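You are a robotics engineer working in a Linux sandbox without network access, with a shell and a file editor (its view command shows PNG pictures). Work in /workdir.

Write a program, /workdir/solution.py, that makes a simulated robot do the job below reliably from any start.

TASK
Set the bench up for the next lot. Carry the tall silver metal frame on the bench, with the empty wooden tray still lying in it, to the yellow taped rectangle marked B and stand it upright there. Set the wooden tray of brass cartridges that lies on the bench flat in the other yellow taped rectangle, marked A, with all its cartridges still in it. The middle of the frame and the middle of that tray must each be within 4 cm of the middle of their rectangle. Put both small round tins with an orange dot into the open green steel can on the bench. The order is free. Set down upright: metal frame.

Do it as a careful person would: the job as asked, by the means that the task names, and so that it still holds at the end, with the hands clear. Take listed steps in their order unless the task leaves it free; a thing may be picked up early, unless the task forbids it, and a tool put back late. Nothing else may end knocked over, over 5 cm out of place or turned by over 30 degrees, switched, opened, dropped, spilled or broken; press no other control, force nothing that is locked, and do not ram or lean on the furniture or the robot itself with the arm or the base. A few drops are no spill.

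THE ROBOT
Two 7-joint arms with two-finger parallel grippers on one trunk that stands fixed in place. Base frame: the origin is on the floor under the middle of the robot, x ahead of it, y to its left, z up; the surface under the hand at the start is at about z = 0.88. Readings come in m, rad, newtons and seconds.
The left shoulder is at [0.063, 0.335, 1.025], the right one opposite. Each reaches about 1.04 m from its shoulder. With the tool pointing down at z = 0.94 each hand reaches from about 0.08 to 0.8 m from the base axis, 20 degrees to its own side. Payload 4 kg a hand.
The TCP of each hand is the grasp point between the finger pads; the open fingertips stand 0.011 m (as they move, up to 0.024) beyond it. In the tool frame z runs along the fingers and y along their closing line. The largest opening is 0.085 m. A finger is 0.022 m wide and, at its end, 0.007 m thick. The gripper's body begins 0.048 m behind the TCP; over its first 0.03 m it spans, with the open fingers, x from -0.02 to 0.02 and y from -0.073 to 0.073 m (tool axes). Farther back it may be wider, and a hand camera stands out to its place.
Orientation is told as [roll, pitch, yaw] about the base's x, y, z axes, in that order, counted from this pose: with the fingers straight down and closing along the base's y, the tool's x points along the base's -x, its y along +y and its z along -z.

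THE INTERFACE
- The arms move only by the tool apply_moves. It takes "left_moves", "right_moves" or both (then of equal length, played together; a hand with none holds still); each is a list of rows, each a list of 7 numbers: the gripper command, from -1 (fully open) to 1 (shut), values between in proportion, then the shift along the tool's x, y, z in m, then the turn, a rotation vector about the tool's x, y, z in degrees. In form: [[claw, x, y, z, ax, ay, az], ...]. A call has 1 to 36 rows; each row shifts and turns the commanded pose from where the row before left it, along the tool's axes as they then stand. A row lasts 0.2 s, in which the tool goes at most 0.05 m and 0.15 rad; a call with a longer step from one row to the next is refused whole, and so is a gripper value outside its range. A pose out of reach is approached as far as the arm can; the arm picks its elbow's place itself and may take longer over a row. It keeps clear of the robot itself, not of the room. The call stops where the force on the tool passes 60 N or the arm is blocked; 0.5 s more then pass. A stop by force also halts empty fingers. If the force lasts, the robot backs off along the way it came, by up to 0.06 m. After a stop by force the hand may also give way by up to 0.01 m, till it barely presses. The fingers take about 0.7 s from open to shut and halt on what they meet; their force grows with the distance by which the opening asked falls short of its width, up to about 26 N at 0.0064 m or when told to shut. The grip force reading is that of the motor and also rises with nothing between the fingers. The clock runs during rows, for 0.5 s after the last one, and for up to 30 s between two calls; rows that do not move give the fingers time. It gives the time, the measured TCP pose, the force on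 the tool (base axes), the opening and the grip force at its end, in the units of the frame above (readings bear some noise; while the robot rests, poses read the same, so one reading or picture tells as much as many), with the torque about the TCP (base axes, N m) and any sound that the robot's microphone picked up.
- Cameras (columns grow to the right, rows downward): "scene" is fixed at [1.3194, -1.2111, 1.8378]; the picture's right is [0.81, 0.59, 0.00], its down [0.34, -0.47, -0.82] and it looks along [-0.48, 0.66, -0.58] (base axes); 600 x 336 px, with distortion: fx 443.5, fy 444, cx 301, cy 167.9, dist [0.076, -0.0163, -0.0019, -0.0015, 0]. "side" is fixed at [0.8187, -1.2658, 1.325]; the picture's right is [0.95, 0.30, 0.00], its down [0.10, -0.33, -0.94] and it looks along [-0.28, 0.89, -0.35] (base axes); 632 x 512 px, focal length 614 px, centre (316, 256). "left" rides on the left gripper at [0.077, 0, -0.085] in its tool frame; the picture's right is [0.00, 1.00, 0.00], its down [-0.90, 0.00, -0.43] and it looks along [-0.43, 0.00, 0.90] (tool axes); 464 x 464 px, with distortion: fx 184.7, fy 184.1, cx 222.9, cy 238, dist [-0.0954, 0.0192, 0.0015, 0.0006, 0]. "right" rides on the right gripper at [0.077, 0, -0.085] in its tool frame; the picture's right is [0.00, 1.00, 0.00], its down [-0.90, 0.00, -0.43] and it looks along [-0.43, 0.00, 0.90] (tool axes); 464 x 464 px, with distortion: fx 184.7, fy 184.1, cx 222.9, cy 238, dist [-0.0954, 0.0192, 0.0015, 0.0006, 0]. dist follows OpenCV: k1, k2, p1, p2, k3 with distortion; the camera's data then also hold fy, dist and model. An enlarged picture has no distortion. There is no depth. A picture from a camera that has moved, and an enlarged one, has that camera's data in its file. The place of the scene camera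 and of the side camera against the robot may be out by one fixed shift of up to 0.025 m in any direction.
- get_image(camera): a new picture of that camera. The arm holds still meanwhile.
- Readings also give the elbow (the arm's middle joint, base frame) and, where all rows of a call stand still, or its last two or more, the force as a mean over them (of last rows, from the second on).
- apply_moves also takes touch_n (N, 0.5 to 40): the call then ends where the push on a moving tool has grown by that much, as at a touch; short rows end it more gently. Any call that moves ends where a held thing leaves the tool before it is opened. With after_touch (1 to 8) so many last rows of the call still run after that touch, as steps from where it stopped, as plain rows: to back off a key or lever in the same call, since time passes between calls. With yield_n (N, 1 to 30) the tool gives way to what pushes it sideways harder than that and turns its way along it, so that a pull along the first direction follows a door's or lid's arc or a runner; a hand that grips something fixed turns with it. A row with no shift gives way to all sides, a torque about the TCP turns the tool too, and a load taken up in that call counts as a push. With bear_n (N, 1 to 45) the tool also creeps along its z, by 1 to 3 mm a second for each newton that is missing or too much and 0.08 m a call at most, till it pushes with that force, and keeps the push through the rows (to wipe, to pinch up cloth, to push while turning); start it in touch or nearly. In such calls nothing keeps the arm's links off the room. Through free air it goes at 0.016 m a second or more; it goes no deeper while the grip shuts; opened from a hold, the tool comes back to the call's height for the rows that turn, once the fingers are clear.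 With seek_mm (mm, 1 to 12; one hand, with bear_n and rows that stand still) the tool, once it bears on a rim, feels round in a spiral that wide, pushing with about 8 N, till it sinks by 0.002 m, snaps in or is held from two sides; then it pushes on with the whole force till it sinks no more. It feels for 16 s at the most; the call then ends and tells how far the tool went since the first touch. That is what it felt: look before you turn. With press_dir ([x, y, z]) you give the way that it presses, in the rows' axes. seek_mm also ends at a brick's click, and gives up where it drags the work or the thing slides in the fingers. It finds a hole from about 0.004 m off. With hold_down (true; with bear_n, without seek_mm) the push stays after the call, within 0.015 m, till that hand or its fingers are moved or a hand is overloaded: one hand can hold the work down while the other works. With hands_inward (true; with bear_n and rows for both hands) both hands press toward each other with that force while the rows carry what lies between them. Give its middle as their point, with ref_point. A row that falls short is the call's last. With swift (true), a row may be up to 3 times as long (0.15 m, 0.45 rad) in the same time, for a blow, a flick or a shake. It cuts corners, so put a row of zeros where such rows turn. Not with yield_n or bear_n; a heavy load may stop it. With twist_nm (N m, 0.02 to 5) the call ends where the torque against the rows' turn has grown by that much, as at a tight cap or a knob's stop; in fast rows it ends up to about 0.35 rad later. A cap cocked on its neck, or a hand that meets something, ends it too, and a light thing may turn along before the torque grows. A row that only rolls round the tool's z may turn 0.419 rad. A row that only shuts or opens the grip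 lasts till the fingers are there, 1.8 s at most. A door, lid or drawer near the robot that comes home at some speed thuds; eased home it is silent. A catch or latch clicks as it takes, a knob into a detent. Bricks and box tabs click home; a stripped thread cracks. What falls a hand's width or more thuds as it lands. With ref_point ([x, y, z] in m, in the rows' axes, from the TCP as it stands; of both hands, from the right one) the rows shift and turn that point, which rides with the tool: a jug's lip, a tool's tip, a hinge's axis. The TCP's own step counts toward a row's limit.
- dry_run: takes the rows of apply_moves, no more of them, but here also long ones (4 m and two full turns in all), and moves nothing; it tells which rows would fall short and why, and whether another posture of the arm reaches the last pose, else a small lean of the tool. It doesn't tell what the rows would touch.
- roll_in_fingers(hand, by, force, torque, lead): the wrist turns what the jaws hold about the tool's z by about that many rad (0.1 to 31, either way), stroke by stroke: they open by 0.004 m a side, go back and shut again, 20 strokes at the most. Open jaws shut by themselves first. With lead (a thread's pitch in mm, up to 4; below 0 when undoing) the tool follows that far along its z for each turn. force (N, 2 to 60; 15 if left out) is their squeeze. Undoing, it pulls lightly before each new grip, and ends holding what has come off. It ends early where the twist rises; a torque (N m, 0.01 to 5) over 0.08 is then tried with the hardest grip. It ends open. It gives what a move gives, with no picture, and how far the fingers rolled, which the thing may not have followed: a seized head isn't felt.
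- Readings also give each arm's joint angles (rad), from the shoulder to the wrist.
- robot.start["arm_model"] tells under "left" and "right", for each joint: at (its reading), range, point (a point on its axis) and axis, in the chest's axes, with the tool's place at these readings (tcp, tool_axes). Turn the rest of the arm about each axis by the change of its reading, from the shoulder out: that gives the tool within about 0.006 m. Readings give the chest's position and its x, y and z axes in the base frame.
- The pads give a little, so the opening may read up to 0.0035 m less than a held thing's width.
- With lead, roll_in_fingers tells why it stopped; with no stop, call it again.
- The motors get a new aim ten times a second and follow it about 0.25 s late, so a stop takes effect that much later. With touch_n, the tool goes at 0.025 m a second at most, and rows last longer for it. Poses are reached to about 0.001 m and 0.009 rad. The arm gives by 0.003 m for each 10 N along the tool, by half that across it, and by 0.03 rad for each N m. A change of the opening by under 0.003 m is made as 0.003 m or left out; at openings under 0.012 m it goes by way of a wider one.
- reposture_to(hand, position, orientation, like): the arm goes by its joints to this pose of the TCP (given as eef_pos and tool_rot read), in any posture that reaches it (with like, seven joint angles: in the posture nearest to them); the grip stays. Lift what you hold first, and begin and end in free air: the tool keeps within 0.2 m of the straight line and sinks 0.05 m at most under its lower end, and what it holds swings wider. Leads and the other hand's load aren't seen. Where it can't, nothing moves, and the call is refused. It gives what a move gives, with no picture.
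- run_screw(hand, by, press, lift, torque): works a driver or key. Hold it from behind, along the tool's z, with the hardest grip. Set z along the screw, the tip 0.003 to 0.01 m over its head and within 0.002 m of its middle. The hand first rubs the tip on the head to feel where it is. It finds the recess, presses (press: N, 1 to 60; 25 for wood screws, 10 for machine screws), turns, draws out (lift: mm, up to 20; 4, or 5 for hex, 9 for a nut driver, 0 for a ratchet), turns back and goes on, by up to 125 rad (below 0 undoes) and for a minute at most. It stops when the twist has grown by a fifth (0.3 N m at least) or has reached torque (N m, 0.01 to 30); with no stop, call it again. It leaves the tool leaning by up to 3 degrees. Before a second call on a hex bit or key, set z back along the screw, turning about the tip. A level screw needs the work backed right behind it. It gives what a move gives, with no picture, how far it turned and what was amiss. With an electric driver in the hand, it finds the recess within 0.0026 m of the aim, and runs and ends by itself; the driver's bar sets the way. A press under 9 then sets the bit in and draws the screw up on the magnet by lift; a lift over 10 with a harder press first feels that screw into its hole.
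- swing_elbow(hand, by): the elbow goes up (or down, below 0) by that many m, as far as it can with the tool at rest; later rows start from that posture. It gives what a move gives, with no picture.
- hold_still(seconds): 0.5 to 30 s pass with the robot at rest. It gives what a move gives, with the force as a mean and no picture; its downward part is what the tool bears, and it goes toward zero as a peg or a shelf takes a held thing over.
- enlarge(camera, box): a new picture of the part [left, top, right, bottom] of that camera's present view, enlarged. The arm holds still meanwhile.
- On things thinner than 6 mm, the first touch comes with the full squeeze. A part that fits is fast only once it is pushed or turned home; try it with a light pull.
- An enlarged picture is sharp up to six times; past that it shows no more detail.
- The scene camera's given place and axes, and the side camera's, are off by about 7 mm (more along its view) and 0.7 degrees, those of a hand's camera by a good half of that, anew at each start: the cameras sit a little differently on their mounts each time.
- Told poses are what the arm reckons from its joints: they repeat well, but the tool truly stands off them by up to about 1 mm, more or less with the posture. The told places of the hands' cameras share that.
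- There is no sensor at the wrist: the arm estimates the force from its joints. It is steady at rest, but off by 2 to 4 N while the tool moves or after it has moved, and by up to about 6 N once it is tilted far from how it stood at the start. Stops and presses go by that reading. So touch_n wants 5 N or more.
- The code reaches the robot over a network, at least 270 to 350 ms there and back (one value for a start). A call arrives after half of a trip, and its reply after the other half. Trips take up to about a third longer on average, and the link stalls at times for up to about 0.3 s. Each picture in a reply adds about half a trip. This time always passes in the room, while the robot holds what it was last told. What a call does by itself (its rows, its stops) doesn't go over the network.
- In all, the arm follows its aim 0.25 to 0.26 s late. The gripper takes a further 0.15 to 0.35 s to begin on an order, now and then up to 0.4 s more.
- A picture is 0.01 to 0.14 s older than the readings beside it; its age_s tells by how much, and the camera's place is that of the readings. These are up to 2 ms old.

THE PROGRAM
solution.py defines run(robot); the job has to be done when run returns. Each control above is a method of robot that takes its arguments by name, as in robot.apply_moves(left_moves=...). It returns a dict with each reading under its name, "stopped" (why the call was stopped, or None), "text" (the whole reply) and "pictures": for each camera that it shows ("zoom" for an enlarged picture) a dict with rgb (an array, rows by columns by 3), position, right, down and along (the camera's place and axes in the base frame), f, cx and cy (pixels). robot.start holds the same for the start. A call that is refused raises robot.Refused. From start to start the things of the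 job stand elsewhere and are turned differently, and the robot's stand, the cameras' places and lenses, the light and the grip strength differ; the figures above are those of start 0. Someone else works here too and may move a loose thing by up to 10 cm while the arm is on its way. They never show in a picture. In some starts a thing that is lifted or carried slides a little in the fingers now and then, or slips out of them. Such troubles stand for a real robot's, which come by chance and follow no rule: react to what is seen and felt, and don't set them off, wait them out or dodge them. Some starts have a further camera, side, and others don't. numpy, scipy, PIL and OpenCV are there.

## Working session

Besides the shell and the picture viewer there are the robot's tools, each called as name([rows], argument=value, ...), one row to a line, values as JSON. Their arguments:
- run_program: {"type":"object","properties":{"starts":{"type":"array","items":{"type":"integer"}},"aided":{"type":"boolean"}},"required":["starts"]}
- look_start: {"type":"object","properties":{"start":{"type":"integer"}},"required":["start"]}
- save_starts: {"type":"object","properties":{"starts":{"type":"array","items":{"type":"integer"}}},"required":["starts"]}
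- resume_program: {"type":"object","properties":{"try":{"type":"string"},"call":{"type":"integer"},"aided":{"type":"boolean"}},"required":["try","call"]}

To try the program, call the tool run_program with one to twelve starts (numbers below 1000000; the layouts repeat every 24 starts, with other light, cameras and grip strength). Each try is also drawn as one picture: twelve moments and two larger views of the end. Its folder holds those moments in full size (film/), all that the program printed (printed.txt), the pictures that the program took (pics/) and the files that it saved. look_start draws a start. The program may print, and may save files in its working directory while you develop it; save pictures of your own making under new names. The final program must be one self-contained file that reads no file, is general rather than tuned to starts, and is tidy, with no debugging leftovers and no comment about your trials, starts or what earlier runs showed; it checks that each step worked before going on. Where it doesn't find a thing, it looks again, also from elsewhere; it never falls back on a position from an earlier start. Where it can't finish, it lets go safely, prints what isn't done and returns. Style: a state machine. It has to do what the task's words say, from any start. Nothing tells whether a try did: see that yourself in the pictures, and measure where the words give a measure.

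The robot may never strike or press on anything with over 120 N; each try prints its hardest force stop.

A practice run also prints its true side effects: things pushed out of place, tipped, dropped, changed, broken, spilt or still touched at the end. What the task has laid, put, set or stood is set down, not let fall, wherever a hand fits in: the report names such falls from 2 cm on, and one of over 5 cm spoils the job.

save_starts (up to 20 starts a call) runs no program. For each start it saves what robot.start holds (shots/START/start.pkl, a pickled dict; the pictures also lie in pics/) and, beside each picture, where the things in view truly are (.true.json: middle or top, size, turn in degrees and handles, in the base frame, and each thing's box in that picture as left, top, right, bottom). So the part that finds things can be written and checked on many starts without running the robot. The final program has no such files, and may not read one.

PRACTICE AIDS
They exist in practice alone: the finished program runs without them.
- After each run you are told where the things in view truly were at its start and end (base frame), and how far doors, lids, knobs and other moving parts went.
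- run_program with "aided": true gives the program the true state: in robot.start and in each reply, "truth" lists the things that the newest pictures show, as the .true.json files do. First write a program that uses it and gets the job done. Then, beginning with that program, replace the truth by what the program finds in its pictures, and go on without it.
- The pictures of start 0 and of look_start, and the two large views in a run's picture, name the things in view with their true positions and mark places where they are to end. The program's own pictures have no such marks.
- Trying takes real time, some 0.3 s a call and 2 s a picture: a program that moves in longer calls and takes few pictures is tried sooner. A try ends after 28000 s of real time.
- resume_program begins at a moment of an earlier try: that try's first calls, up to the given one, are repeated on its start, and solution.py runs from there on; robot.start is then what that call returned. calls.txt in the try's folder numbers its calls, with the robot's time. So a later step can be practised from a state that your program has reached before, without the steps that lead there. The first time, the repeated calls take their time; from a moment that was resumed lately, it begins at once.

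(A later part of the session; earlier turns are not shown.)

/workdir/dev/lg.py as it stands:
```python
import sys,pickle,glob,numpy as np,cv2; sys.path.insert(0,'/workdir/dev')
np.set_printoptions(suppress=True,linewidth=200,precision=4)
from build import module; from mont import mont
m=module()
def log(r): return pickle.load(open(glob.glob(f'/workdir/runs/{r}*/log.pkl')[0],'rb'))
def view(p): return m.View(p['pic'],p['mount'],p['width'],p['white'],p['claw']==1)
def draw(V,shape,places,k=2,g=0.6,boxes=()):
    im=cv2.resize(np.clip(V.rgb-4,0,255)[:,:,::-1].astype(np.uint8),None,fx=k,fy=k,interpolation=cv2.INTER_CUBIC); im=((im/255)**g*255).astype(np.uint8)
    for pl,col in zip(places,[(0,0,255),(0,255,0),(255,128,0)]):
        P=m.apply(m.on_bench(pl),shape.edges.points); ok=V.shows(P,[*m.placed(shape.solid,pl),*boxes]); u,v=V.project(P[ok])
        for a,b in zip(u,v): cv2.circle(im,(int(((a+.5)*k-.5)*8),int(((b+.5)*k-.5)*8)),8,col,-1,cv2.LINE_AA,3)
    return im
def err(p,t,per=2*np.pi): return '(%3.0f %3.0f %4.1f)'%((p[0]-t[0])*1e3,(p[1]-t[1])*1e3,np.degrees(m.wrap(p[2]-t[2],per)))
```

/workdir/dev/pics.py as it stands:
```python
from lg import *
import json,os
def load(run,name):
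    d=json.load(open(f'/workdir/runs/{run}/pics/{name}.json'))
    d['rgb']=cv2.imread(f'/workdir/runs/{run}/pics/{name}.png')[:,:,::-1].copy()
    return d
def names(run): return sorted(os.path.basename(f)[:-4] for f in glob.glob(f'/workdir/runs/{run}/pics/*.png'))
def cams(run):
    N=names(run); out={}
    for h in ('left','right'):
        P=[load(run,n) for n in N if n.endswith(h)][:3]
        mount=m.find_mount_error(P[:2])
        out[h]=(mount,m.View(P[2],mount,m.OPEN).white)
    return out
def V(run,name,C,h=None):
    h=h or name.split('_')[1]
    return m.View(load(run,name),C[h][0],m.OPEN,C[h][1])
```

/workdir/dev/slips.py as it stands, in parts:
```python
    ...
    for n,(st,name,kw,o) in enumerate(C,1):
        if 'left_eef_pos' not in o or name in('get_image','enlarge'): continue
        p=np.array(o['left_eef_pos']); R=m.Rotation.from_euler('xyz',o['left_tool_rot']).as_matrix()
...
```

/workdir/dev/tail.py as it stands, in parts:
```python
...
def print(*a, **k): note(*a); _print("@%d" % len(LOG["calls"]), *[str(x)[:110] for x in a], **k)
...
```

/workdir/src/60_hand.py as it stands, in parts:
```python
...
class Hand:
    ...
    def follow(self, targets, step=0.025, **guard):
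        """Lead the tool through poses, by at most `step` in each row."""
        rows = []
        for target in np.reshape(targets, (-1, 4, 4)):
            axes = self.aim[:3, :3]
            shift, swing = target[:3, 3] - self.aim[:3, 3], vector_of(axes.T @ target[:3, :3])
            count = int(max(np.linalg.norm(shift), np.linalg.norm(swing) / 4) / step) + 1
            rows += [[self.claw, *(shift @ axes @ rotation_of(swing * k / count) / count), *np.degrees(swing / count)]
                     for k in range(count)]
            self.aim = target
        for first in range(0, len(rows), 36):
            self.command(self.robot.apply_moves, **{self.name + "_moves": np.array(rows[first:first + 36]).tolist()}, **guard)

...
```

View /workdir/v/ends.png

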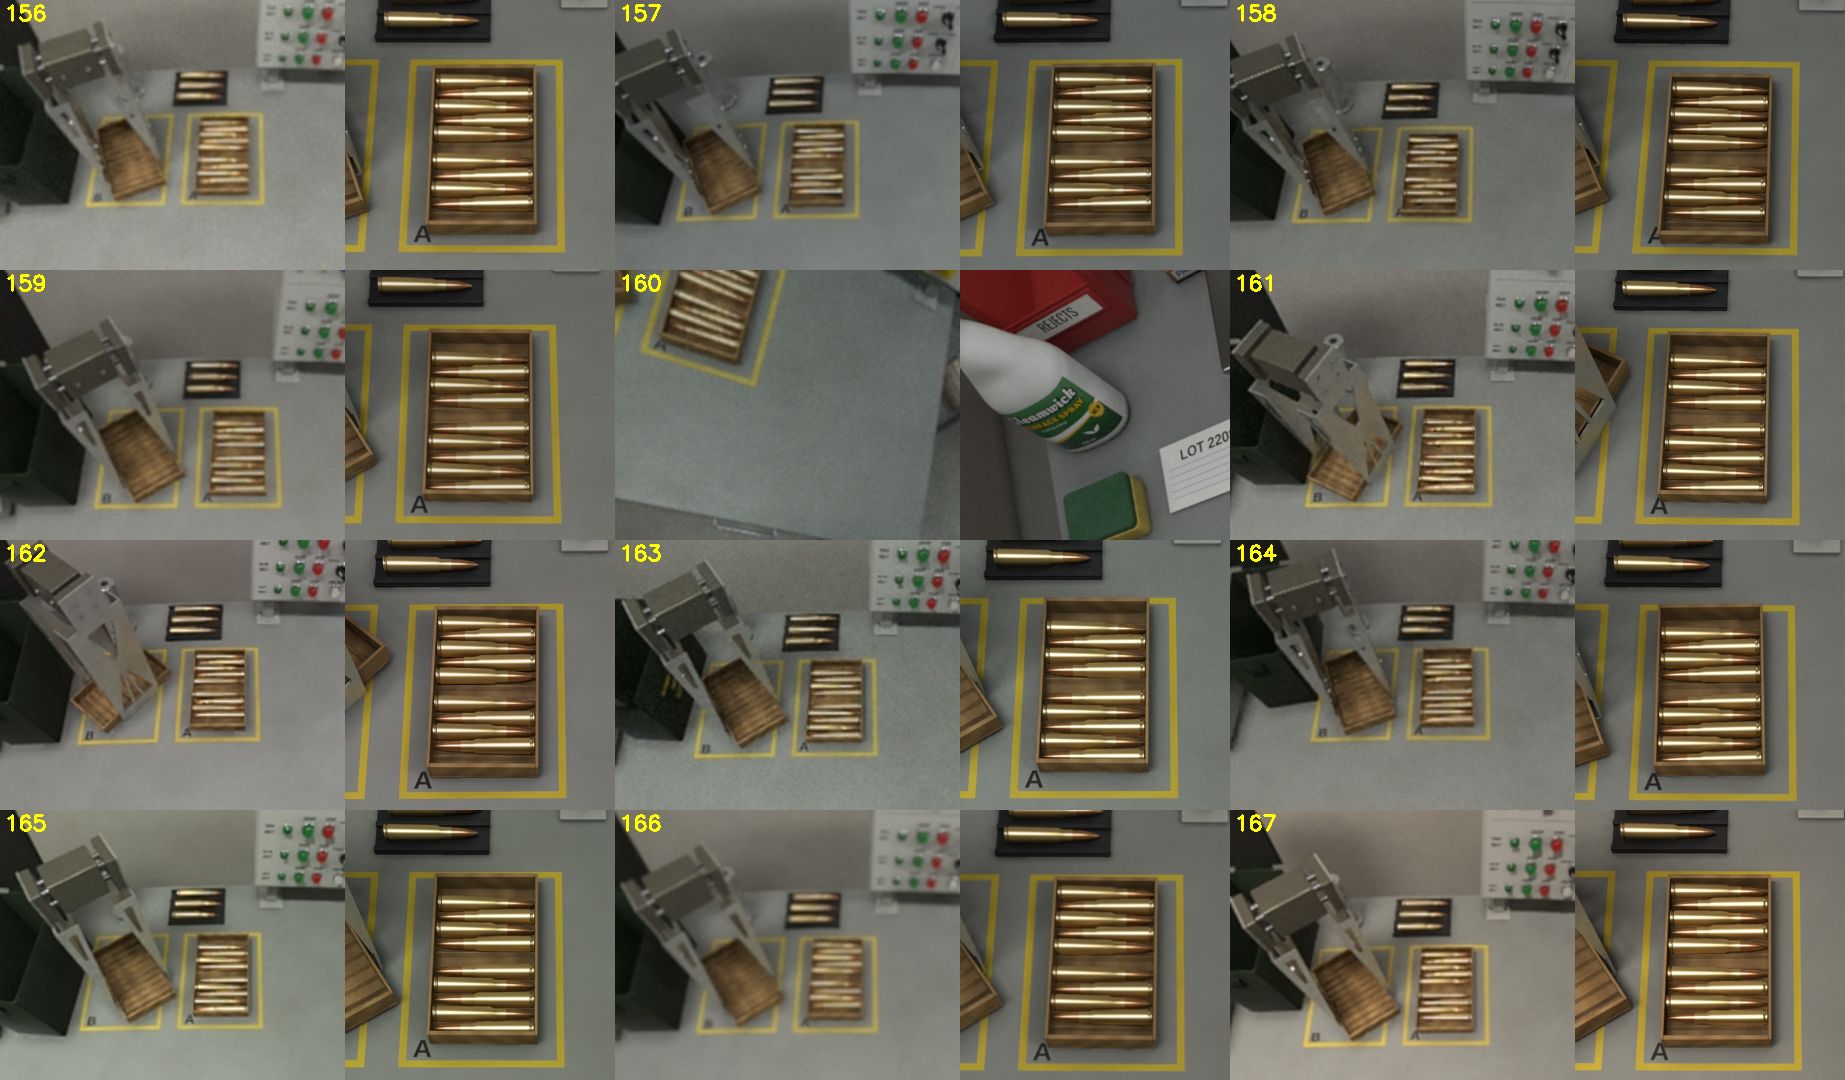

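View /workdir/runs/037_start160/film.png

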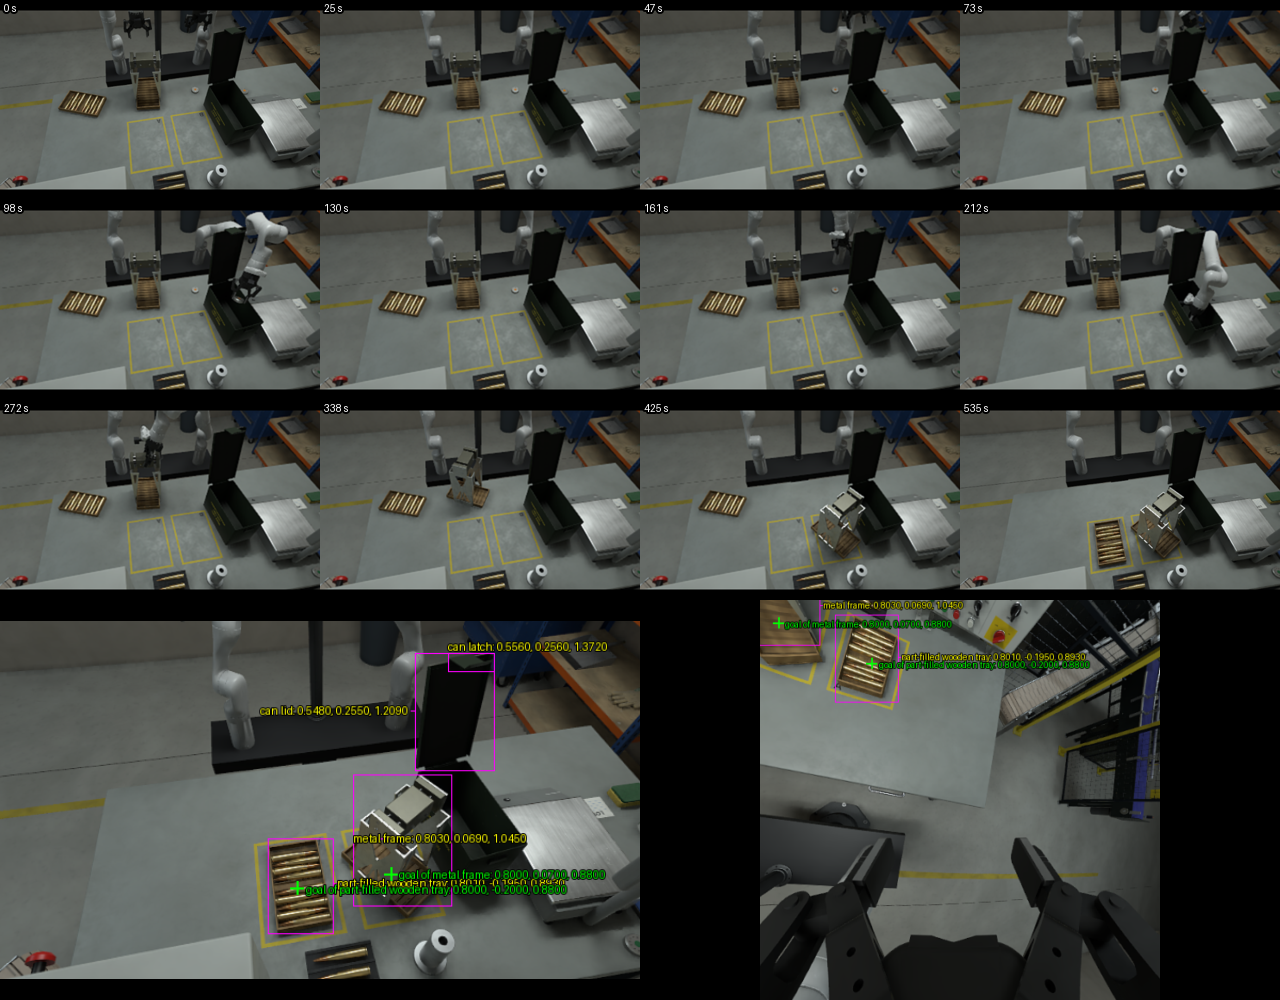

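run_program(starts=[168,169,170,171,172,173,174,175,176,177,178,179])

```text
start 168: the program ran to its end; ended at 467 s after 197 calls; force stops 0; side effects: none; picture: runs/038_start168/film.png
truly, at the start (base frame, m): metal frame middle [0.376, -0.264, 1.045], turned 88.0 degrees; taped spot B top [0.75, 0.02, 0.88], turned -90.0 degrees; part-filled wooden tray middle [0.466, -0.674, 0.893], turned 122.0 degrees; taped spot A top [0.75, -0.25, 0.88], turned -90.0 degrees; orange-dot desiccant tin middle [0.42, 0.379, 0.887], turned 87.0 degrees; orange-dot desiccant tin middle [0.33, 0.29, 0.887], turned 123.0 degrees; empty wooden tray middle [0.376, -0.264, 0.897], turned 88.0 degrees
truly, at the end (base frame, m): metal frame middle [0.744, 0.002, 1.045], turned 58.0 degrees; taped spot B top [0.75, 0.02, 0.88], turned -90.0 degrees; part-filled wooden tray middle [0.746, -0.25, 0.893], turned 90.0 degrees; taped spot A top [0.75, -0.25, 0.88], turned -90.0 degrees; lot 2208 steel can top [0.874, 0.211, 0.883], turned 94.0 degrees; orange-dot desiccant tin middle [0.868, 0.226, 0.891], turned 108.0 degrees
truly, parts that move: bench scale tare button slides from 0 (shut) to 2 (open) mm: -0 at the start, -0 to -0 on the way, -0 at the end; can lid turns from 0 (shut) to 103 (open) degrees: 103 at the start, 103 to 103 on the way, 103 at the end; left bench drawer slides from 0 (shut) to 360 (open) mm: 0 at the start, 0 to 0 on the way, 0 at the end; can latch turns from 0 (shut) to 70 (open) degrees: -0 at the start, -0 to -0 on the way, -0 at the end; reset button slides from 0 (shut) to 4 (open) mm: -0 at the start, -0 to -0 on the way, -0 at the end
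The bench is set up.

start 169: the program ran to its end; ended at 345 s after 147 calls; force stops 0; side effects: none; picture: runs/038_start169/film.png
truly, at the start (base frame, m): metal frame middle [0.515, 0.041, 1.045], turned 30.0 degrees; taped spot B top [0.8, 0.07, 0.88], turned -90.0 degrees; part-filled wooden tray middle [0.643, -0.529, 0.893], turned -147.0 degrees; taped spot A top [0.8, -0.2, 0.88], turned -90.0 degrees; orange-dot desiccant tin middle [0.476, 0.313, 0.887], turned 11.0 degrees; lot 2208 steel can top [0.8, 0.31, 0.883], turned 90.0 degrees; orange-dot desiccant tin middle [0.555, 0.503, 0.887], turned 153.0 degrees; empty wooden tray middle [0.515, 0.041, 0.897], turned 30.0 degrees
truly, at the end (base frame, m): metal frame middle [0.801, 0.075, 1.045], turned 65.0 degrees; taped spot B top [0.8, 0.07, 0.88], turned -90.0 degrees; part-filled wooden tray middle [0.804, -0.198, 0.893], turned -90.0 degrees; taped spot A top [0.8, -0.2, 0.88], turned -90.0 degrees; orange-dot desiccant tin middle [0.808, 0.289, 0.891], turned 32.0 degrees; lot 2208 steel can top [0.8, 0.31, 0.883], turned 90.0 degrees; orange-dot desiccant tin middle [0.738, 0.29, 0.891], turned 143.0 degrees
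truly, parts that move: bench scale tare button slides from 0 (shut) to 2 (open) mm: -0 at the start, -0 to -0 on the way, -0 at the end; left bench drawer slides from 0 (shut) to 360 (open) mm: 0 at the start, 0 to 0 on the way, 0 at the end; can lid turns from 0 (shut) to 103 (open) degrees: 103 at the start, 103 to 103 on the way, 103 at the end; can latch turns from 0 (shut) to 70 (open) degrees: -0 at the start, -0 to -0 on the way, -0 at the end
The bench is set up.

start 170: the program ran to its end; ended at 439 s after 194 calls; force stops 0; side effects: none; picture: runs/038_start170/film.png
truly, at the start (base frame, m): metal frame middle [0.422, 0.072, 1.045], turned 53.0 degrees; taped spot B top [0.75, 0.07, 0.88], turned -90.0 degrees; part-filled wooden tray middle [0.402, -0.443, 0.893], turned -143.0 degrees; taped spot A top [0.75, -0.2, 0.88], turned -90.0 degrees; orange-dot desiccant tin middle [0.374, 0.261, 0.887], turned -60.0 degrees; orange-dot desiccant tin middle [0.325, 0.344, 0.887], turned 74.0 degrees; empty wooden tray middle [0.422, 0.072, 0.897], turned 53.0 degrees; brass cartridge middle [0.35, -0.374, 0.893], turned -50.0 degrees; brass cartridge middle [0.337, -0.357, 0.893], turned -50.0 degrees
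truly, at the end (base frame, m): metal frame middle [0.745, 0.068, 1.045], turned -58.0 degrees; taped spot B top [0.75, 0.07, 0.88], turned -90.0 degrees; part-filled wooden tray middle [0.745, -0.196, 0.893], turned 91.0 degrees; taped spot A top [0.75, -0.2, 0.88], turned -90.0 degrees; orange-dot desiccant tin middle [0.755, 0.29, 0.891], turned 18.0 degrees; lot 2208 steel can top [0.75, 0.31, 0.883], turned 90.0 degrees; orange-dot desiccant tin middle [0.695, 0.291, 0.891], turned 77.0 degrees
truly, parts that move: bench scale tare button slides from 0 (shut) to 2 (open) mm: -0 at the start, -0 to -0 on the way, -0 at the end; left bench drawer slides from 0 (shut) to 360 (open) mm: 0 at the start, 0 to 0 on the way, 0 at the end; can lid turns from 0 (shut) to 103 (open) degrees: 103 at the start, 103 to 103 on the way, 103 at the end; can latch turns from 0 (shut) to 70 (open) degrees: -0 at the start, -0 to -0 on the way, -0 at the end; right bench drawer slides from 0 (shut) to 360 (open) mm: 0 at the start, 0 to 0 on the way, 0 at the end; grey belt start button slides from 0 (shut) to 4 (open) mm: -0 at the start, -0 to -0 on the way, -0 at the end; reset button slides from 0 (shut) to 4 (open) mm: -0 at the start, -0 to -0 on the way, -0 at the end
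The bench is set up.

start 171: the program ran to its end; ended at 423 s after 188 calls; force stops 0; side effects: none; picture: runs/038_start171/film.png
truly, at the start (base frame, m): metal frame middle [0.543, 0.007, 1.045], turned 71.0 degrees; taped spot B top [0.8, 0.02, 0.88], turned -90.0 degrees; part-filled wooden tray middle [0.466, -0.415, 0.893], turned -173.0 degrees; taped spot A top [0.8, -0.25, 0.88], turned -90.0 degrees; orange-dot desiccant tin middle [0.408, 0.352, 0.887], turned 129.0 degrees; lot 2208 steel can top [0.8, 0.26, 0.883], turned 90.0 degrees; orange-dot desiccant tin middle [0.561, 0.449, 0.887], turned 72.0 degrees; brass cartridge middle [0.452, -0.308, 0.893], turned -80.0 degrees; empty wooden tray middle [0.543, 0.007, 0.897], turned 71.0 degrees; brass cartridge middle [0.455, -0.329, 0.893], turned -80.0 degrees; brass cartridge middle [0.458, -0.351, 0.893], turned -80.0 degrees
truly, at the end (base frame, m): metal frame middle [0.804, 0.023, 1.045], turned 64.0 degrees; taped spot B top [0.8, 0.02, 0.88], turned -90.0 degrees; part-filled wooden tray middle [0.804, -0.249, 0.893], turned -92.0 degrees; taped spot A top [0.8, -0.25, 0.88], turned -90.0 degrees; orange-dot desiccant tin middle [0.801, 0.241, 0.891], turned 155.0 degrees; lot 2208 steel can top [0.8, 0.26, 0.883], turned 90.0 degrees; orange-dot desiccant tin middle [0.743, 0.24, 0.891], turned 65.0 degrees
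truly, parts that move: bench scale tare button slides from 0 (shut) to 2 (open) mm: -0 at the start, -0 to -0 on the way, -0 at the end; left bench drawer slides from 0 (shut) to 360 (open) mm: 0 at the start, 0 to 0 on the way, 0 at the end; can lid turns from 0 (shut) to 103 (open) degrees: 103 at the start, 103 to 103 on the way, 103 at the end; can latch turns from 0 (shut) to 70 (open) degrees: -0 at the start, -0 to -0 on the way, -0 at the end
The bench is set up.

start 172: the program ran to its end; ended at 517 s after 228 calls; force stops 0; side effects: none; picture: runs/038_start172/film.png
truly, at the start (base frame, m): metal frame middle [0.524, 0.021, 1.045], turned -96.0 degrees; taped spot B top [0.8, 0.07, 0.88], turned -90.0 degrees; part-filled wooden tray middle [0.615, -0.627, 0.893], turned -83.0 degrees; taped spot A top [0.8, -0.2, 0.88], turned -90.0 degrees; orange-dot desiccant tin middle [0.496, 0.243, 0.887], turned -124.0 degrees; orange-dot desiccant tin middle [0.522, 0.411, 0.887], turned -111.0 degrees; empty wooden tray middle [0.524, 0.021, 0.897], turned -96.0 degrees
truly, at the end (base frame, m): metal frame middle [0.805, 0.075, 1.045], turned -63.0 degrees; taped spot B top [0.8, 0.07, 0.88], turned -90.0 degrees; part-filled wooden tray middle [0.8, -0.2, 0.893], turned -90.0 degrees; taped spot A top [0.8, -0.2, 0.88], turned -90.0 degrees; orange-dot desiccant tin middle [0.746, 0.291, 0.891], turned -117.0 degrees; lot 2208 steel can top [0.8, 0.31, 0.883], turned 90.0 degrees; orange-dot desiccant tin middle [0.806, 0.291, 0.891], turned -96.0 degrees
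truly, parts that move: bench scale tare button slides from 0 (shut) to 2 (open) mm: -0 at the start, -0 to -0 on the way, -0 at the end; left bench drawer slides from 0 (shut) to 360 (open) mm: 0 at the start, 0 to 0 on the way, 0 at the end; can lid turns from 0 (shut) to 103 (open) degrees: 103 at the start, 103 to 103 on the way, 103 at the end; can latch turns from 0 (shut) to 70 (open) degrees: -0 at the start, -0 to -0 on the way, -0 at the end; right bench drawer slides from 0 (shut) to 360 (open) mm: 0 at the start, 0 to 0 on the way, 0 at the end
Setback in grasp: the tin is not where it was seen before
Setback in bring_tin: stopped in row 5 (left hand): the held thing left the tool; the commanded pose is now the measured one
The bench is set up.

start 173: the program ran to its end; ended at 432 s after 195 calls; force stops 0; side effects: none; picture: runs/038_start173/film.png
truly, at the start (base frame, m): metal frame middle [0.429, 0.056, 1.045], turned -134.0 degrees; taped spot B top [0.75, 0.07, 0.88], turned -90.0 degrees; part-filled wooden tray middle [0.524, -0.532, 0.893], turned -110.0 degrees; taped spot A top [0.75, -0.2, 0.88], turned -90.0 degrees; orange-dot desiccant tin middle [0.494, 0.405, 0.887], turned -12.0 degrees; lot 2208 steel can top [0.75, 0.31, 0.883], turned 90.0 degrees; orange-dot desiccant tin middle [0.367, 0.292, 0.887], turned 107.0 degrees; empty wooden tray middle [0.429, 0.056, 0.897], turned -134.0 degrees
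truly, at the end (base frame, m): metal frame middle [0.745, 0.068, 1.045], turned 123.0 degrees; taped spot B top [0.75, 0.07, 0.88], turned -90.0 degrees; part-filled wooden tray middle [0.751, -0.198, 0.893], turned -90.0 degrees; taped spot A top [0.75, -0.2, 0.88], turned -90.0 degrees; orange-dot desiccant tin middle [0.753, 0.287, 0.891], turned 4.0 degrees; lot 2208 steel can top [0.75, 0.31, 0.883], turned 90.0 degrees; orange-dot desiccant tin middle [0.693, 0.29, 0.891], turned 112.0 degrees
truly, parts that move: bench scale tare button slides from 0 (shut) to 2 (open) mm: -0 at the start, -0 to -0 on the way, -0 at the end; left bench drawer slides from 0 (shut) to 360 (open) mm: 0 at the start, 0 to 0 on the way, 0 at the end; can lid turns from 0 (shut) to 103 (open) degrees: 103 at the start, 103 to 103 on the way, 103 at the end; can latch turns from 0 (shut) to 70 (open) degrees: -0 at the start, -0 to -0 on the way, -0 at the end; right bench drawer slides from 0 (shut) to 360 (open) mm: 0 at the start, 0 to 0 on the way, 0 at the end
The bench is set up.

start 174: the program ran to its end; ended at 394 s after 178 calls; force stops 0; side effects: desiccant was dropped, not set down; orange-dot desiccant tin was let fall 19 cm into its place; picture: runs/038_start174/film.png
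truly, at the start (base frame, m): metal frame middle [0.495, 0.044, 1.045], turned -16.0 degrees; taped spot B top [0.8, 0.12, 0.88], turned -90.0 degrees; part-filled wooden tray middle [0.593, -0.445, 0.893], turned -108.0 degrees; taped spot A top [0.8, -0.15, 0.88], turned -90.0 degrees; orange-dot desiccant tin middle [0.508, 0.467, 0.887], turned 0.0 degrees; lot 2208 steel can top [0.743, 0.325, 0.883], turned 95.0 degrees; orange-dot desiccant tin middle [0.495, 0.272, 0.887], turned -47.0 degrees; empty wooden tray middle [0.495, 0.044, 0.897], turned -16.0 degrees
truly, at the end (base frame, m): metal frame middle [0.806, 0.106, 1.045], turned -58.0 degrees; taped spot B top [0.8, 0.12, 0.88], turned -90.0 degrees; part-filled wooden tray middle [0.804, -0.15, 0.893], turned -91.0 degrees; taped spot A top [0.8, -0.15, 0.88], turned -90.0 degrees; orange-dot desiccant tin middle [0.687, 0.3, 0.891], turned -59.0 degrees; lot 2208 steel can top [0.743, 0.325, 0.883], turned 95.0 degrees; orange-dot desiccant tin middle [0.807, 0.371, 0.891], turned 17.0 degrees
truly, parts that move: bench scale tare button slides from 0 (shut) to 2 (open) mm: -0 at the start, -0 to -0 on the way, -0 at the end; left bench drawer slides from 0 (shut) to 360 (open) mm: 0 at the start, 0 to 0 on the way, 0 at the end; can lid turns from 0 (shut) to 103 (open) degrees: 103 at the start, 103 to 103 on the way, 103 at the end; can latch turns from 0 (shut) to 70 (open) degrees: -0 at the start, -0 to -0 on the way, -0 at the end
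Setback in bring_tin: stopped in row 8 (left hand): the held thing left the tool; the commanded pose is now the measured one
Setback in lower_tin: stopped in row 2 (left hand): the held thing left the tool; the commanded pose is now the measured one
The bench is set up.

start 175: the program ran to its end; ended at 505 s after 220 calls; force stops 0; side effects: none; picture: runs/038_start175/film.png
truly, at the start (base frame, m): metal frame middle [0.408, 0.055, 1.045], turned 10.0 degrees; taped spot B top [0.75, 0.07, 0.88], turned -90.0 degrees; part-filled wooden tray middle [0.398, -0.438, 0.893], turned -170.0 degrees; taped spot A top [0.75, -0.2, 0.88], turned -90.0 degrees; orange-dot desiccant tin middle [0.471, 0.345, 0.887], turned 64.0 degrees; lot 2208 steel can top [0.779, 0.307, 0.883], turned -90.0 degrees; orange-dot desiccant tin middle [0.446, 0.456, 0.887], turned 36.0 degrees; can lid middle [0.588, 0.308, 1.209], turned to 103.0 degrees (shut 0.0, open 103.0); can latch middle [0.597, 0.308, 1.372], turned to -0.0 degrees (shut 0.0, open 70.0); empty wooden tray middle [0.408, 0.055, 0.897], turned 10.0 degrees; brass cartridge middle [0.379, -0.332, 0.893], turned -77.0 degrees
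truly, at the end (base frame, m): metal frame middle [0.751, 0.067, 1.045], turned -58.0 degrees; taped spot B top [0.75, 0.07, 0.88], turned -90.0 degrees; part-filled wooden tray middle [0.745, -0.2, 0.893], turned 91.0 degrees; taped spot A top [0.75, -0.2, 0.88], turned -90.0 degrees; orange-dot desiccant tin middle [0.763, 0.273, 0.891], turned 85.0 degrees; lot 2208 steel can top [0.779, 0.307, 0.883], turned -90.0 degrees; orange-dot desiccant tin middle [0.712, 0.267, 0.891], turned 53.0 degrees; can latch middle [0.597, 0.308, 1.372], turned to -0.0 degrees (shut 0.0, open 70.0); can lid middle [0.588, 0.308, 1.209], turned to 103.0 degrees (shut 0.0, open 103.0)
truly, parts that move: can lid turns from 0 (shut) to 103 (open) degrees: 103 at the start, 103 to 103 on the way, 103 at the end; can latch turns from 0 (shut) to 70 (open) degrees: -0 at the start, -0 to -0 on the way, -0 at the end; bench scale tare button slides from 0 (shut) to 2 (open) mm: -0 at the start, -0 to -0 on the way, -0 at the end; left bench drawer slides from 0 (shut) to 360 (open) mm: 0 at the start, 0 to 0 on the way, 0 at the end; right bench drawer slides from 0 (shut) to 360 (open) mm: 0 at the start, 0 to 0 on the way, 0 at the end; reset button slides from 0 (shut) to 4 (open) mm: -0 at the start, -0 to -0 on the way, -0 at the end
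The bench is set up.

start 176: the program ran to its end; ended at 423 s after 175 calls; force stops 0; side effects: none; picture: runs/038_start176/film.png
truly, at the start (base frame, m): metal frame middle [0.424, -0.213, 1.045], turned 4.0 degrees; taped spot B top [0.8, 0.07, 0.88], turned -90.0 degrees; part-filled wooden tray middle [0.556, -0.474, 0.893], turned 34.0 degrees; taped spot A top [0.8, -0.2, 0.88], turned -90.0 degrees; orange-dot desiccant tin middle [0.61, 0.1, 0.887], turned 46.0 degrees; lot 2208 steel can top [0.8, 0.31, 0.883], turned 90.0 degrees; orange-dot desiccant tin middle [0.462, 0.108, 0.887], turned -155.0 degrees; empty wooden tray middle [0.424, -0.213, 0.897], turned 4.0 degrees
truly, at the end (base frame, m): metal frame middle [0.799, 0.071, 1.045], turned 64.0 degrees; taped spot B top [0.8, 0.07, 0.88], turned -90.0 degrees; part-filled wooden tray middle [0.801, -0.201, 0.893], turned 90.0 degrees; taped spot A top [0.8, -0.2, 0.88], turned -90.0 degrees; orange-dot desiccant tin middle [0.747, 0.288, 0.891], turned 87.0 degrees; lot 2208 steel can top [0.8, 0.31, 0.883], turned 90.0 degrees; orange-dot desiccant tin middle [0.803, 0.291, 0.891], turned -103.0 degrees
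truly, parts that move: can lid turns from 0 (shut) to 103 (open) degrees: 103 at the start, 103 to 103 on the way, 103 at the end; can latch turns from 0 (shut) to 70 (open) degrees: -0 at the start, -0 to -0 on the way, -0 at the end; bench scale tare button slides from 0 (shut) to 2 (open) mm: -0 at the start, -0 to -0 on the way, -0 at the end; left bench drawer slides from 0 (shut) to 360 (open) mm: 0 at the start, 0 to 0 on the way, 0 at the end
Setback in bring_tin: stopped in row 4 (left hand): the held thing left the tool; the commanded pose is now the measured one
The bench is set up.

start 177: the program ran to its end; ended at 587 s after 278 calls; force stops 0; side effects: none; picture: runs/038_start177/film.png
truly, at the start (base frame, m): metal frame middle [0.403, -0.196, 1.045], turned 36.0 degrees; taped spot B top [0.75, 0.07, 0.88], turned -90.0 degrees; part-filled wooden tray middle [0.416, -0.465, 0.893], turned 133.0 degrees; taped spot A top [0.75, -0.2, 0.88], turned -90.0 degrees; orange-dot desiccant tin middle [0.401, 0.065, 0.887], turned -149.0 degrees; orange-dot desiccant tin middle [0.377, 0.362, 0.887], turned 69.0 degrees; empty wooden tray middle [0.403, -0.196, 0.897], turned 36.0 degrees; brass cartridge middle [0.495, -0.391, 0.893], turned -134.0 degrees
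truly, at the end (base frame, m): metal frame middle [0.754, 0.069, 1.045], turned -58.0 degrees; taped spot B top [0.75, 0.07, 0.88], turned -90.0 degrees; part-filled wooden tray middle [0.756, -0.2, 0.893], turned 90.0 degrees; taped spot A top [0.75, -0.2, 0.88], turned -90.0 degrees; orange-dot desiccant tin middle [0.699, 0.287, 0.891], turned -100.0 degrees; lot 2208 steel can top [0.75, 0.31, 0.883], turned 90.0 degrees; orange-dot desiccant tin middle [0.757, 0.289, 0.891], turned 70.0 degrees
truly, parts that move: bench scale tare button slides from 0 (shut) to 2 (open) mm: -0 at the start, -0 to -0 on the way, -0 at the end; can lid turns from 0 (shut) to 103 (open) degrees: 103 at the start, 103 to 103 on the way, 103 at the end; right bench drawer slides from 0 (shut) to 360 (open) mm: 0 at the start, 0 to 0 on the way, 0 at the end; can latch turns from 0 (shut) to 70 (open) degrees: -0 at the start, -0 to -0 on the way, -0 at the end; left bench drawer slides from 0 (shut) to 360 (open) mm: 0 at the start, 0 to 0 on the way, 0 at the end; reset button slides from 0 (shut) to 4 (open) mm: -0 at the start, -0 to -0 on the way, -0 at the end
Setback in grasp: the jaws are 0.000 m apart, so they do not hold the tin
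The bench is set up.

start 178: the program ran to its end; ended at 995 s after 476 calls; force stops 0; side effects: none; picture: runs/038_start178/film.png
truly, at the start (base frame, m): metal frame middle [0.494, -0.187, 1.045], turned -72.0 degrees; taped spot B top [0.8, 0.07, 0.88], turned -90.0 degrees; part-filled wooden tray middle [0.559, -0.465, 0.893], turned 74.0 degrees; taped spot A top [0.8, -0.2, 0.88], turned -90.0 degrees; orange-dot desiccant tin middle [0.494, 0.134, 0.887], turned 151.0 degrees; orange-dot desiccant tin middle [0.428, 0.491, 0.887], turned -164.0 degrees; can lid middle [0.632, 0.261, 1.209], turned to 103.0 degrees (shut 0.0, open 103.0); can latch middle [0.64, 0.261, 1.372], turned to -0.0 degrees (shut 0.0, open 70.0); empty wooden tray middle [0.494, -0.187, 0.897], turned -72.0 degrees
truly, at the end (base frame, m): metal frame middle [0.795, 0.049, 1.045], turned -64.0 degrees; taped spot B top [0.8, 0.07, 0.88], turned -90.0 degrees; part-filled wooden tray middle [0.795, -0.202, 0.893], turned 90.0 degrees; taped spot A top [0.8, -0.2, 0.88], turned -90.0 degrees; orange-dot desiccant tin middle [0.756, 0.23, 0.905], turned -104.0 degrees; orange-dot desiccant tin middle [0.757, 0.228, 0.891], turned -153.0 degrees; can latch middle [0.64, 0.261, 1.372], turned to -0.0 degrees (shut 0.0, open 70.0); can lid middle [0.632, 0.261, 1.209], turned to 103.0 degrees (shut 0.0, open 103.0)
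truly, parts that move: can lid turns from 0 (shut) to 103 (open) degrees: 103 at the start, 103 to 103 on the way, 103 at the end; can latch turns from 0 (shut) to 70 (open) degrees: -0 at the start, -0 to -0 on the way, -0 at the end; bench scale tare button slides from 0 (shut) to 2 (open) mm: -0 at the start, -0 to -0 on the way, -0 at the end; left bench drawer slides from 0 (shut) to 360 (open) mm: 0 at the start, 0 to 0 on the way, 0 at the end; right bench drawer slides from 0 (shut) to 360 (open) mm: 0 at the start, 0 to 0 on the way, 0 at the end; grey belt start button slides from 0 (shut) to 4 (open) mm: -0 at the start, -0 to -0 on the way, -0 at the end
Setback in grasp: the jaws are 0.000 m apart, so they do not hold the tin
Setback in bring_tin: stopped (left hand): the held thing left the tool; the commanded pose is now the measured one
Setback in bring_tin: stopped (left hand): the held thing left the tool; the commanded pose is now the measured one
Setback in bring_tin: stopped (left hand): the held thing left the tool; the commanded pose is now the measured one
The bench is set up.

start 179: the program ran to its end; ended at 378 s after 156 calls; force stops 0; side effects: none; picture: runs/038_start179/film.png
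truly, at the start (base frame, m): metal frame middle [0.533, 0.038, 1.045], turned -27.0 degrees; taped spot B top [0.8, 0.12, 0.88], turned -90.0 degrees; part-filled wooden tray middle [0.704, -0.395, 0.893], turned 87.0 degrees; taped spot A top [0.8, -0.15, 0.88], turned -90.0 degrees; orange-dot desiccant tin middle [0.534, 0.415, 0.887], turned -152.0 degrees; lot 2208 steel can top [0.837, 0.328, 0.883], turned 86.0 degrees; orange-dot desiccant tin middle [0.481, 0.178, 0.887], turned 3.0 degrees; empty wooden tray middle [0.533, 0.038, 0.897], turned -27.0 degrees
truly, at the end (base frame, m): metal frame middle [0.8, 0.098, 1.045], turned -64.0 degrees; taped spot B top [0.8, 0.12, 0.88], turned -90.0 degrees; part-filled wooden tray middle [0.8, -0.15, 0.893], turned 90.0 degrees; taped spot A top [0.8, -0.15, 0.88], turned -90.0 degrees; orange-dot desiccant tin middle [0.787, 0.313, 0.891], turned -149.0 degrees; lot 2208 steel can top [0.837, 0.328, 0.883], turned 86.0 degrees; orange-dot desiccant tin middle [0.846, 0.314, 0.891], turned -100.0 degrees
truly, parts that move: bench scale tare button slides from 0 (shut) to 2 (open) mm: -0 at the start, -0 to -0 on the way, -0 at the end; left bench drawer slides from 0 (shut) to 360 (open) mm: 0 at the start, 0 to 0 on the way, 0 at the end; can lid turns from 0 (shut) to 103 (open) degrees: 103 at the start, 103 to 103 on the way, 103 at the end; can latch turns from 0 (shut) to 70 (open) degrees: -0 at the start, -0 to -0 on the way, -0 at the end; right bench drawer slides from 0 (shut) to 360 (open) mm: 0 at the start, 0 to 0 on the way, 0 at the end
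The bench is set up.
```

```bash
cd /workdir && for s in 174; do ls runs/038_start$s/pics/*.png | xargs -n1 basename | sed 's/.png//' | tr '\n' ' '; echo; awk '{printf "%s:%s:%s ", $1,$2,$4}' runs/038_start$s/calls.txt | sed 's/reposture_to/R/g; s/apply_moves/M/g; s/get_image/I/g; s/enlarge/Z/g' | cut -c1-1300; echo; done; ls runs/038_start174; cat dev/slips.py; sed -n 1,75p src/50_handling.py
```

```text
000_left 000_right 000_scene 000_side 007_left 014_right 016_left 017_right 018_zoom 019_zoom 021_zoom 022_zoom 029_left 033_left 036_left 048_left 049_right 050_zoom 051_zoom 053_zoom 060_left 062_left 071_left 076_left 079_left 086_left 087_right 088_zoom 089_zoom 100_left 102_left 111_left 122_left 123_right 124_zoom 126_zoom 127_zoom 128_zoom 129_zoom 130_zoom 131_zoom 132_zoom 133_zoom 138_left 145_right 147_right 150_right 184_left 185_right 186_zoom 187_zoom 194_right 197_right 199_right 211_left 212_right 213_zoom 215_zoom 
1:2.8:R 2:5.7:R 3:8.7:R 4:11.6:R 5:11.9:I 6:15.2:R 7:18.1:R 8:21.0:R 9:23.9:R 10:24.1:I 11:25.6:R 12:25.9:I 13:26.3:I 14:27.9:Z 15:32.0:Z 16:33.9:Z 17:34.4:Z 18:36.8:R 19:39.1:R 20:41.9:R 21:44.7:R 22:44.9:I 23:52.0:M 24:54.9:R 25:55.2:I 26:58.5:M 27:58.7:I 28:62.4:M 29:64.5:M 30:66.7:M 31:68.5:M 32:71.3:R 33:73.0:M 34:75.3:R 35:77.5:R 36:77.8:I 37:78.2:I 38:80.1:Z 39:86.2:Z 40:86.7:Z 41:95.0:R 42:97.3:R 43:98.7:M 44:101.5:R 45:101.8:I 46:105.1:M 47:105.4:I 48:109.0:M 49:110.9:M 50:113.3:M 51:116.2:R 52:117.7:R 53:119.7:R 54:120.0:I 55:130.8:M 56:132.0:M 57:135.3:M 58:135.6:I 59:138.9:M 60:139.3:I 61:141.9:R 62:144.2:R 63:145.6:M 64:147.9:R 65:150.2:R 66:150.5:I 67:150.9:I 68:152.8:Z 69:158.9:Z 70:167.3:R 71:169.7:R 72:171.1:M 73:173.8:R 74:176.5:R 75:179.3:R 76:182.0:R 77:182.3:I 78:185.5:M 79:185.8:I 80:189.4:M 81:191.5:M 82:193.9:M 83:195.7:R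 84:198.3:R 85:200.9:R 86:201.3:I 87:203.8:M 88:205.6:M 89:206.7:M 90:209.9:R 91:213.1:R 92:216.3:R 93:217.9:M 94:220.2:R 95:222.5:R 96:222.7:I 97:223.2:I 98:225.1:Z 99:231.4:Z 100:231.9:Z 101:232.4:Z 102:232.9:Z 103:233.4:Z 104:233.9:Z 105:234.4:Z 106:234.9:Z 107:237.3:R 108:239.7:R 109:242.1:R 110:242.4:I 111:248.1:R 112:250.5:R 113:253.3:R 114:256.2:R 115:257.4:swing_elbow 116:257.7:I 117:261.5:M 118:261.8:I 119:266.1:M 120:266.4:I 121:

calls.txt
film
film.png
pics
printed.txt
solution.py
from lg import *
for d in sorted(sum((glob.glob(f'/workdir/runs/{a}*') for a in sys.argv[1:]),[])):
    if not glob.glob(d+'/log.pkl'): continue
    L=pickle.load(open(d+'/log.pkl','rb')); C=L['calls']; run=None
    for n,(st,name,kw,o) in enumerate(C,1):
        if 'left_eef_pos' not in o or name in('get_image','enlarge'): continue
        p=np.array(o['left_eef_pos']); R=m.Rotation.from_euler('xyz',o['left_tool_rot']).as_matrix()
        if st=='grasp': run=dict(t=o['t'],p=p,len=0,zmax=0,tilt=0,w=[o['left_gripper_width']],p0=p)
        if st in('bring_tin','lower_tin') and run:
            run['len']+=np.linalg.norm(p-run['p']); run['p']=p; run['zmax']=max(run['zmax'],p[2]-0.88); tilt=np.degrees(np.arccos(R[2,2])); run['tilt']=max(run['tilt'],tilt)
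            slip='left the tool' in (o['stopped'] or '')
            if slip or (st=='lower_tin' and o['left_gripper_width']>0.058):
                print(d[-11:],n,'SLIP' if slip else '    ','t %4.1f len %.2f zmax %.2f tiltmax %3.0f'%(o['t']-run['t'],run['len'],run['zmax'],run['tilt']),'w %.4f %.4f'%(run['w'][0],run['w'][-1]),('at %s tilt %.0f'%(np.round(p,2),tilt)) if slip else ''); run=None
            else: run['w'].append(o['left_gripper_width'])


# ------------------------------------------------------------------------------------------ planning

# A way to move a thing: take it by `grip` (the tool's pose in the thing's axes) and lead it via a place to a goal.
# The hand may be tilted about its x while it stands off, and straightens as it closes in.
Option = namedtuple("Option", "grip via goal cost tilt", defaults=[0.0])
Plan = namedtuple("Plan", "cost hand style start option posture")

# How a thing is handled: the jaws come `opening` wide from `standoff` away, and then read `width` on it.
# On the way, `fit` must find it in a view with `least_quality`.
Style = namedtuple("Style", "thing model fit least_quality opening standoff width lift")
TIN_PICK = Style("tin", TIN, fit_tin, 0.4, 0.072, 0.11, 0.051, 0.0)
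FRAME_TURN = Style("frame", FRAME, fit_frame, 0.23, OPEN, 0.07, 0.064, 0.024)
FRAME_CARRY = Style("frame", FRAME, fit_frame, 0.23, OPEN, 0.11, 0.057, 0.024)
TRAY_SLIDE = Style("tray", TRAY, fit_tray, 0.35, 0.026, 0.1, 0.0055, 0.0)

LONGEST_LEVER = 0.162       # with the frame on a longer one, a joint of the wrist gives way


def course(start, option, steps=10):
    """The places that a thing passes through, turning the shorter way on each leg."""
    corners = np.array([start, option.via, option.goal], float)
    corners[:, 2] = np.unwrap(corners[:, 2])
    return polyline(corners, steps)


def stood_off(grip, style, tilt, shares):
    """Tool poses on the way to a grip: at a share of 1 the hand stands off, at 0 it is there."""
    return drawn_back(grip, style.standoff * np.asarray(shares)) @ turn("x", np.multiply.outer(tilt, shares))


def plan_handling(hand, style, start, options, obstacles, onward=None):
    """The options that this hand can carry out, as plans, the best first. `onward` is a posture that it will take next."""
    if not options:
        return []
    arm, fingers = hand.arm, hand_spheres(style.opening)
    things = np.array([[*on_bench([start] * 4), *on_bench(course(start, option), style.lift), *on_bench([option.goal] * 4)]
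                       for option in options])
    backoff = np.concatenate([np.linspace(1, 0, 4), np.zeros(things.shape[1] - 8), np.linspace(0, 1, 4)])
    grips = things @ np.array([option.grip for option in options])[:, None]
    paths = stood_off(grips, style, [option.tilt for option in options], backoff)
    costs = np.array([option.cost for option in options], float)
    if style is not TIN_PICK:
        outline = outline_points(FRAME_HULL if style.thing == "frame" else style.model)
        room = np.array([distances(apply(way, outline), obstacles).min((1, 2)) for way in things[:, 4:-4]])
        fits = (room >= np.minimum(room[:, :1] - 0.002, 0.012)).all(1)
        costs += np.where(fits, 0.02 / np.maximum(room[:, 2:].min(1), 0.008), np.inf)

    # Options that begin at the same tool pose share the postures for it.
    _, firsts, beginnings = np.unique(paths[:, 0].reshape(-1, 16), axis=0, return_index=True, return_inverse=True)
    tries = min(150, 1500 // len(firsts))
    postures, reached = arm.solve(paths[firsts, 0], tries, hand.posture if onward is None else onward)
    distinct = np.unique(np.round(postures / 0.1), axis=0, return_index=True)[1]
    distinct = distinct[reached[distinct]]
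    if style.lift and len(distinct):
        ways, _ = arm.track(postures[distinct], paths[firsts[distinct // tries], :4])
        distinct = distinct[arm.wrist_lever(ways[:, -1], things[0, 0, :3, 3]) < LONGEST_LEVER]
    chosen, postures_chosen = np.nonzero((beginnings.reshape(-1, 1) == distinct // tries) & np.isfinite(costs)[:, None])
    if not len(chosen):
        return []
    kept = np.random.default_rng(0).permutation(len(chosen))[:2500]
    chosen = chosen[kept]
    ways, follows = arm.track(postures[distinct[postures_chosen[kept]]], paths[chosen])
    costs = costs[chosen] + 0.15 / (np.abs(arm.slack(ways).min(1)) + 0.1) + 0.08 * np.abs(ways[:, 0] - hand.posture).sum(1)
    if onward is not None:
        costs += 0.5 * np.abs(ways[:, -1] - onward).sum(1)
    if style.lift:
        lever = arm.wrist_lever(ways[:, 4:-4], things[chosen, 4:-4, :3, 3]).max(1)
        follows &= lever < LONGEST_LEVER
        costs += 40 * np.maximum(lever - 0.12, 0)
    follows &= arm.elbow_up(ways[:, -1])

    plans, body = [], fingers[fingers[:, 2] < -0.04]
    for k in (k for k in np.argsort(costs) if follows[k]):
```

```bash
cd /workdir/dev && python3 - <<'E'
from pics import *
def im(r,f): return cv2.imread(f'/workdir/runs/{r}/pics/{f}.png')
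r='038_start174'
a=[im(r,f) for f in ('071_left','102_left','111_left','138_left')]
g=lambda i:((i/255)**0.7*255).astype(np.uint8)
N=names('038_start168'); print([n for n in N if n.endswith('left')][:18])
cv2.imwrite('/workdir/v/a174.png',g(np.hstack(a)))
E
python3 slips.py 029 030 035 | awk '{print}' | grep SLIP; python3 slips.py 029 030 035 | grep -v SLIP | awk '{n++; t+=$4} END {print n, t/n}'
```

```text
['000_left', '007_left', '017_left', '031_left', '035_left', '041_left', '044_left', '053_left', '059_left', '062_left', '070_left', '082_left', '084_left', '093_left', '098_left', '100_left', '107_left', '155_left']
29_start101 34 SLIP t  5.0 len 0.33 zmax 0.24 tiltmax  18 w 0.0520 0.0520 at [0.55 0.3  1.12] tilt 18
29_start101 58 SLIP t  4.7 len 0.23 zmax 0.24 tiltmax  17 w 0.0508 0.0501 at [0.55 0.39 1.12] tilt 17
29_start106 39 SLIP t  2.7 len 0.11 zmax 0.13 tiltmax   0 w 0.0504 0.0504 at [0.49 0.13 1.01] tilt 0
30_start110 64 SLIP t  4.6 len 0.29 zmax 0.22 tiltmax  17 w 0.0504 0.0504 at [0.58 0.24 1.1 ] tilt 17
30_start110 85 SLIP t  1.5 len 0.06 zmax 0.08 tiltmax   0 w 0.0504 0.0504 at [0.59 0.23 0.96] tilt 0
30_start113 38 SLIP t  5.0 len 0.33 zmax 0.24 tiltmax  18 w 0.0522 0.0522 at [0.62 0.29 1.12] tilt 18
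30_start119 66 SLIP t  4.6 len 0.24 zmax 0.17 tiltmax   9 w 0.0512 0.0512 at [0.49 0.36 1.05] tilt 9
30_start119 87 SLIP t  1.8 len 0.07 zmax 0.09 tiltmax   0 w 0.0504 0.0504 at [0.49 0.39 0.97] tilt 0
35_start138 33 SLIP t  2.4 len 0.11 zmax 0.13 tiltmax   0 w 0.0520 0.0520 at [0.6  0.46 1.01] tilt 0
35_start140 70 SLIP t  7.3 len 0.36 zmax 0.24 tiltmax  30 w 0.0520 0.0520 at [ 0.59 -0.11  1.12] tilt 30
35_start143 65 SLIP t  5.1 len 0.32 zmax 0.19 tiltmax  15 w 0.0511 0.0511 at [0.56 0.35 1.07] tilt 15
72 21.7278
```

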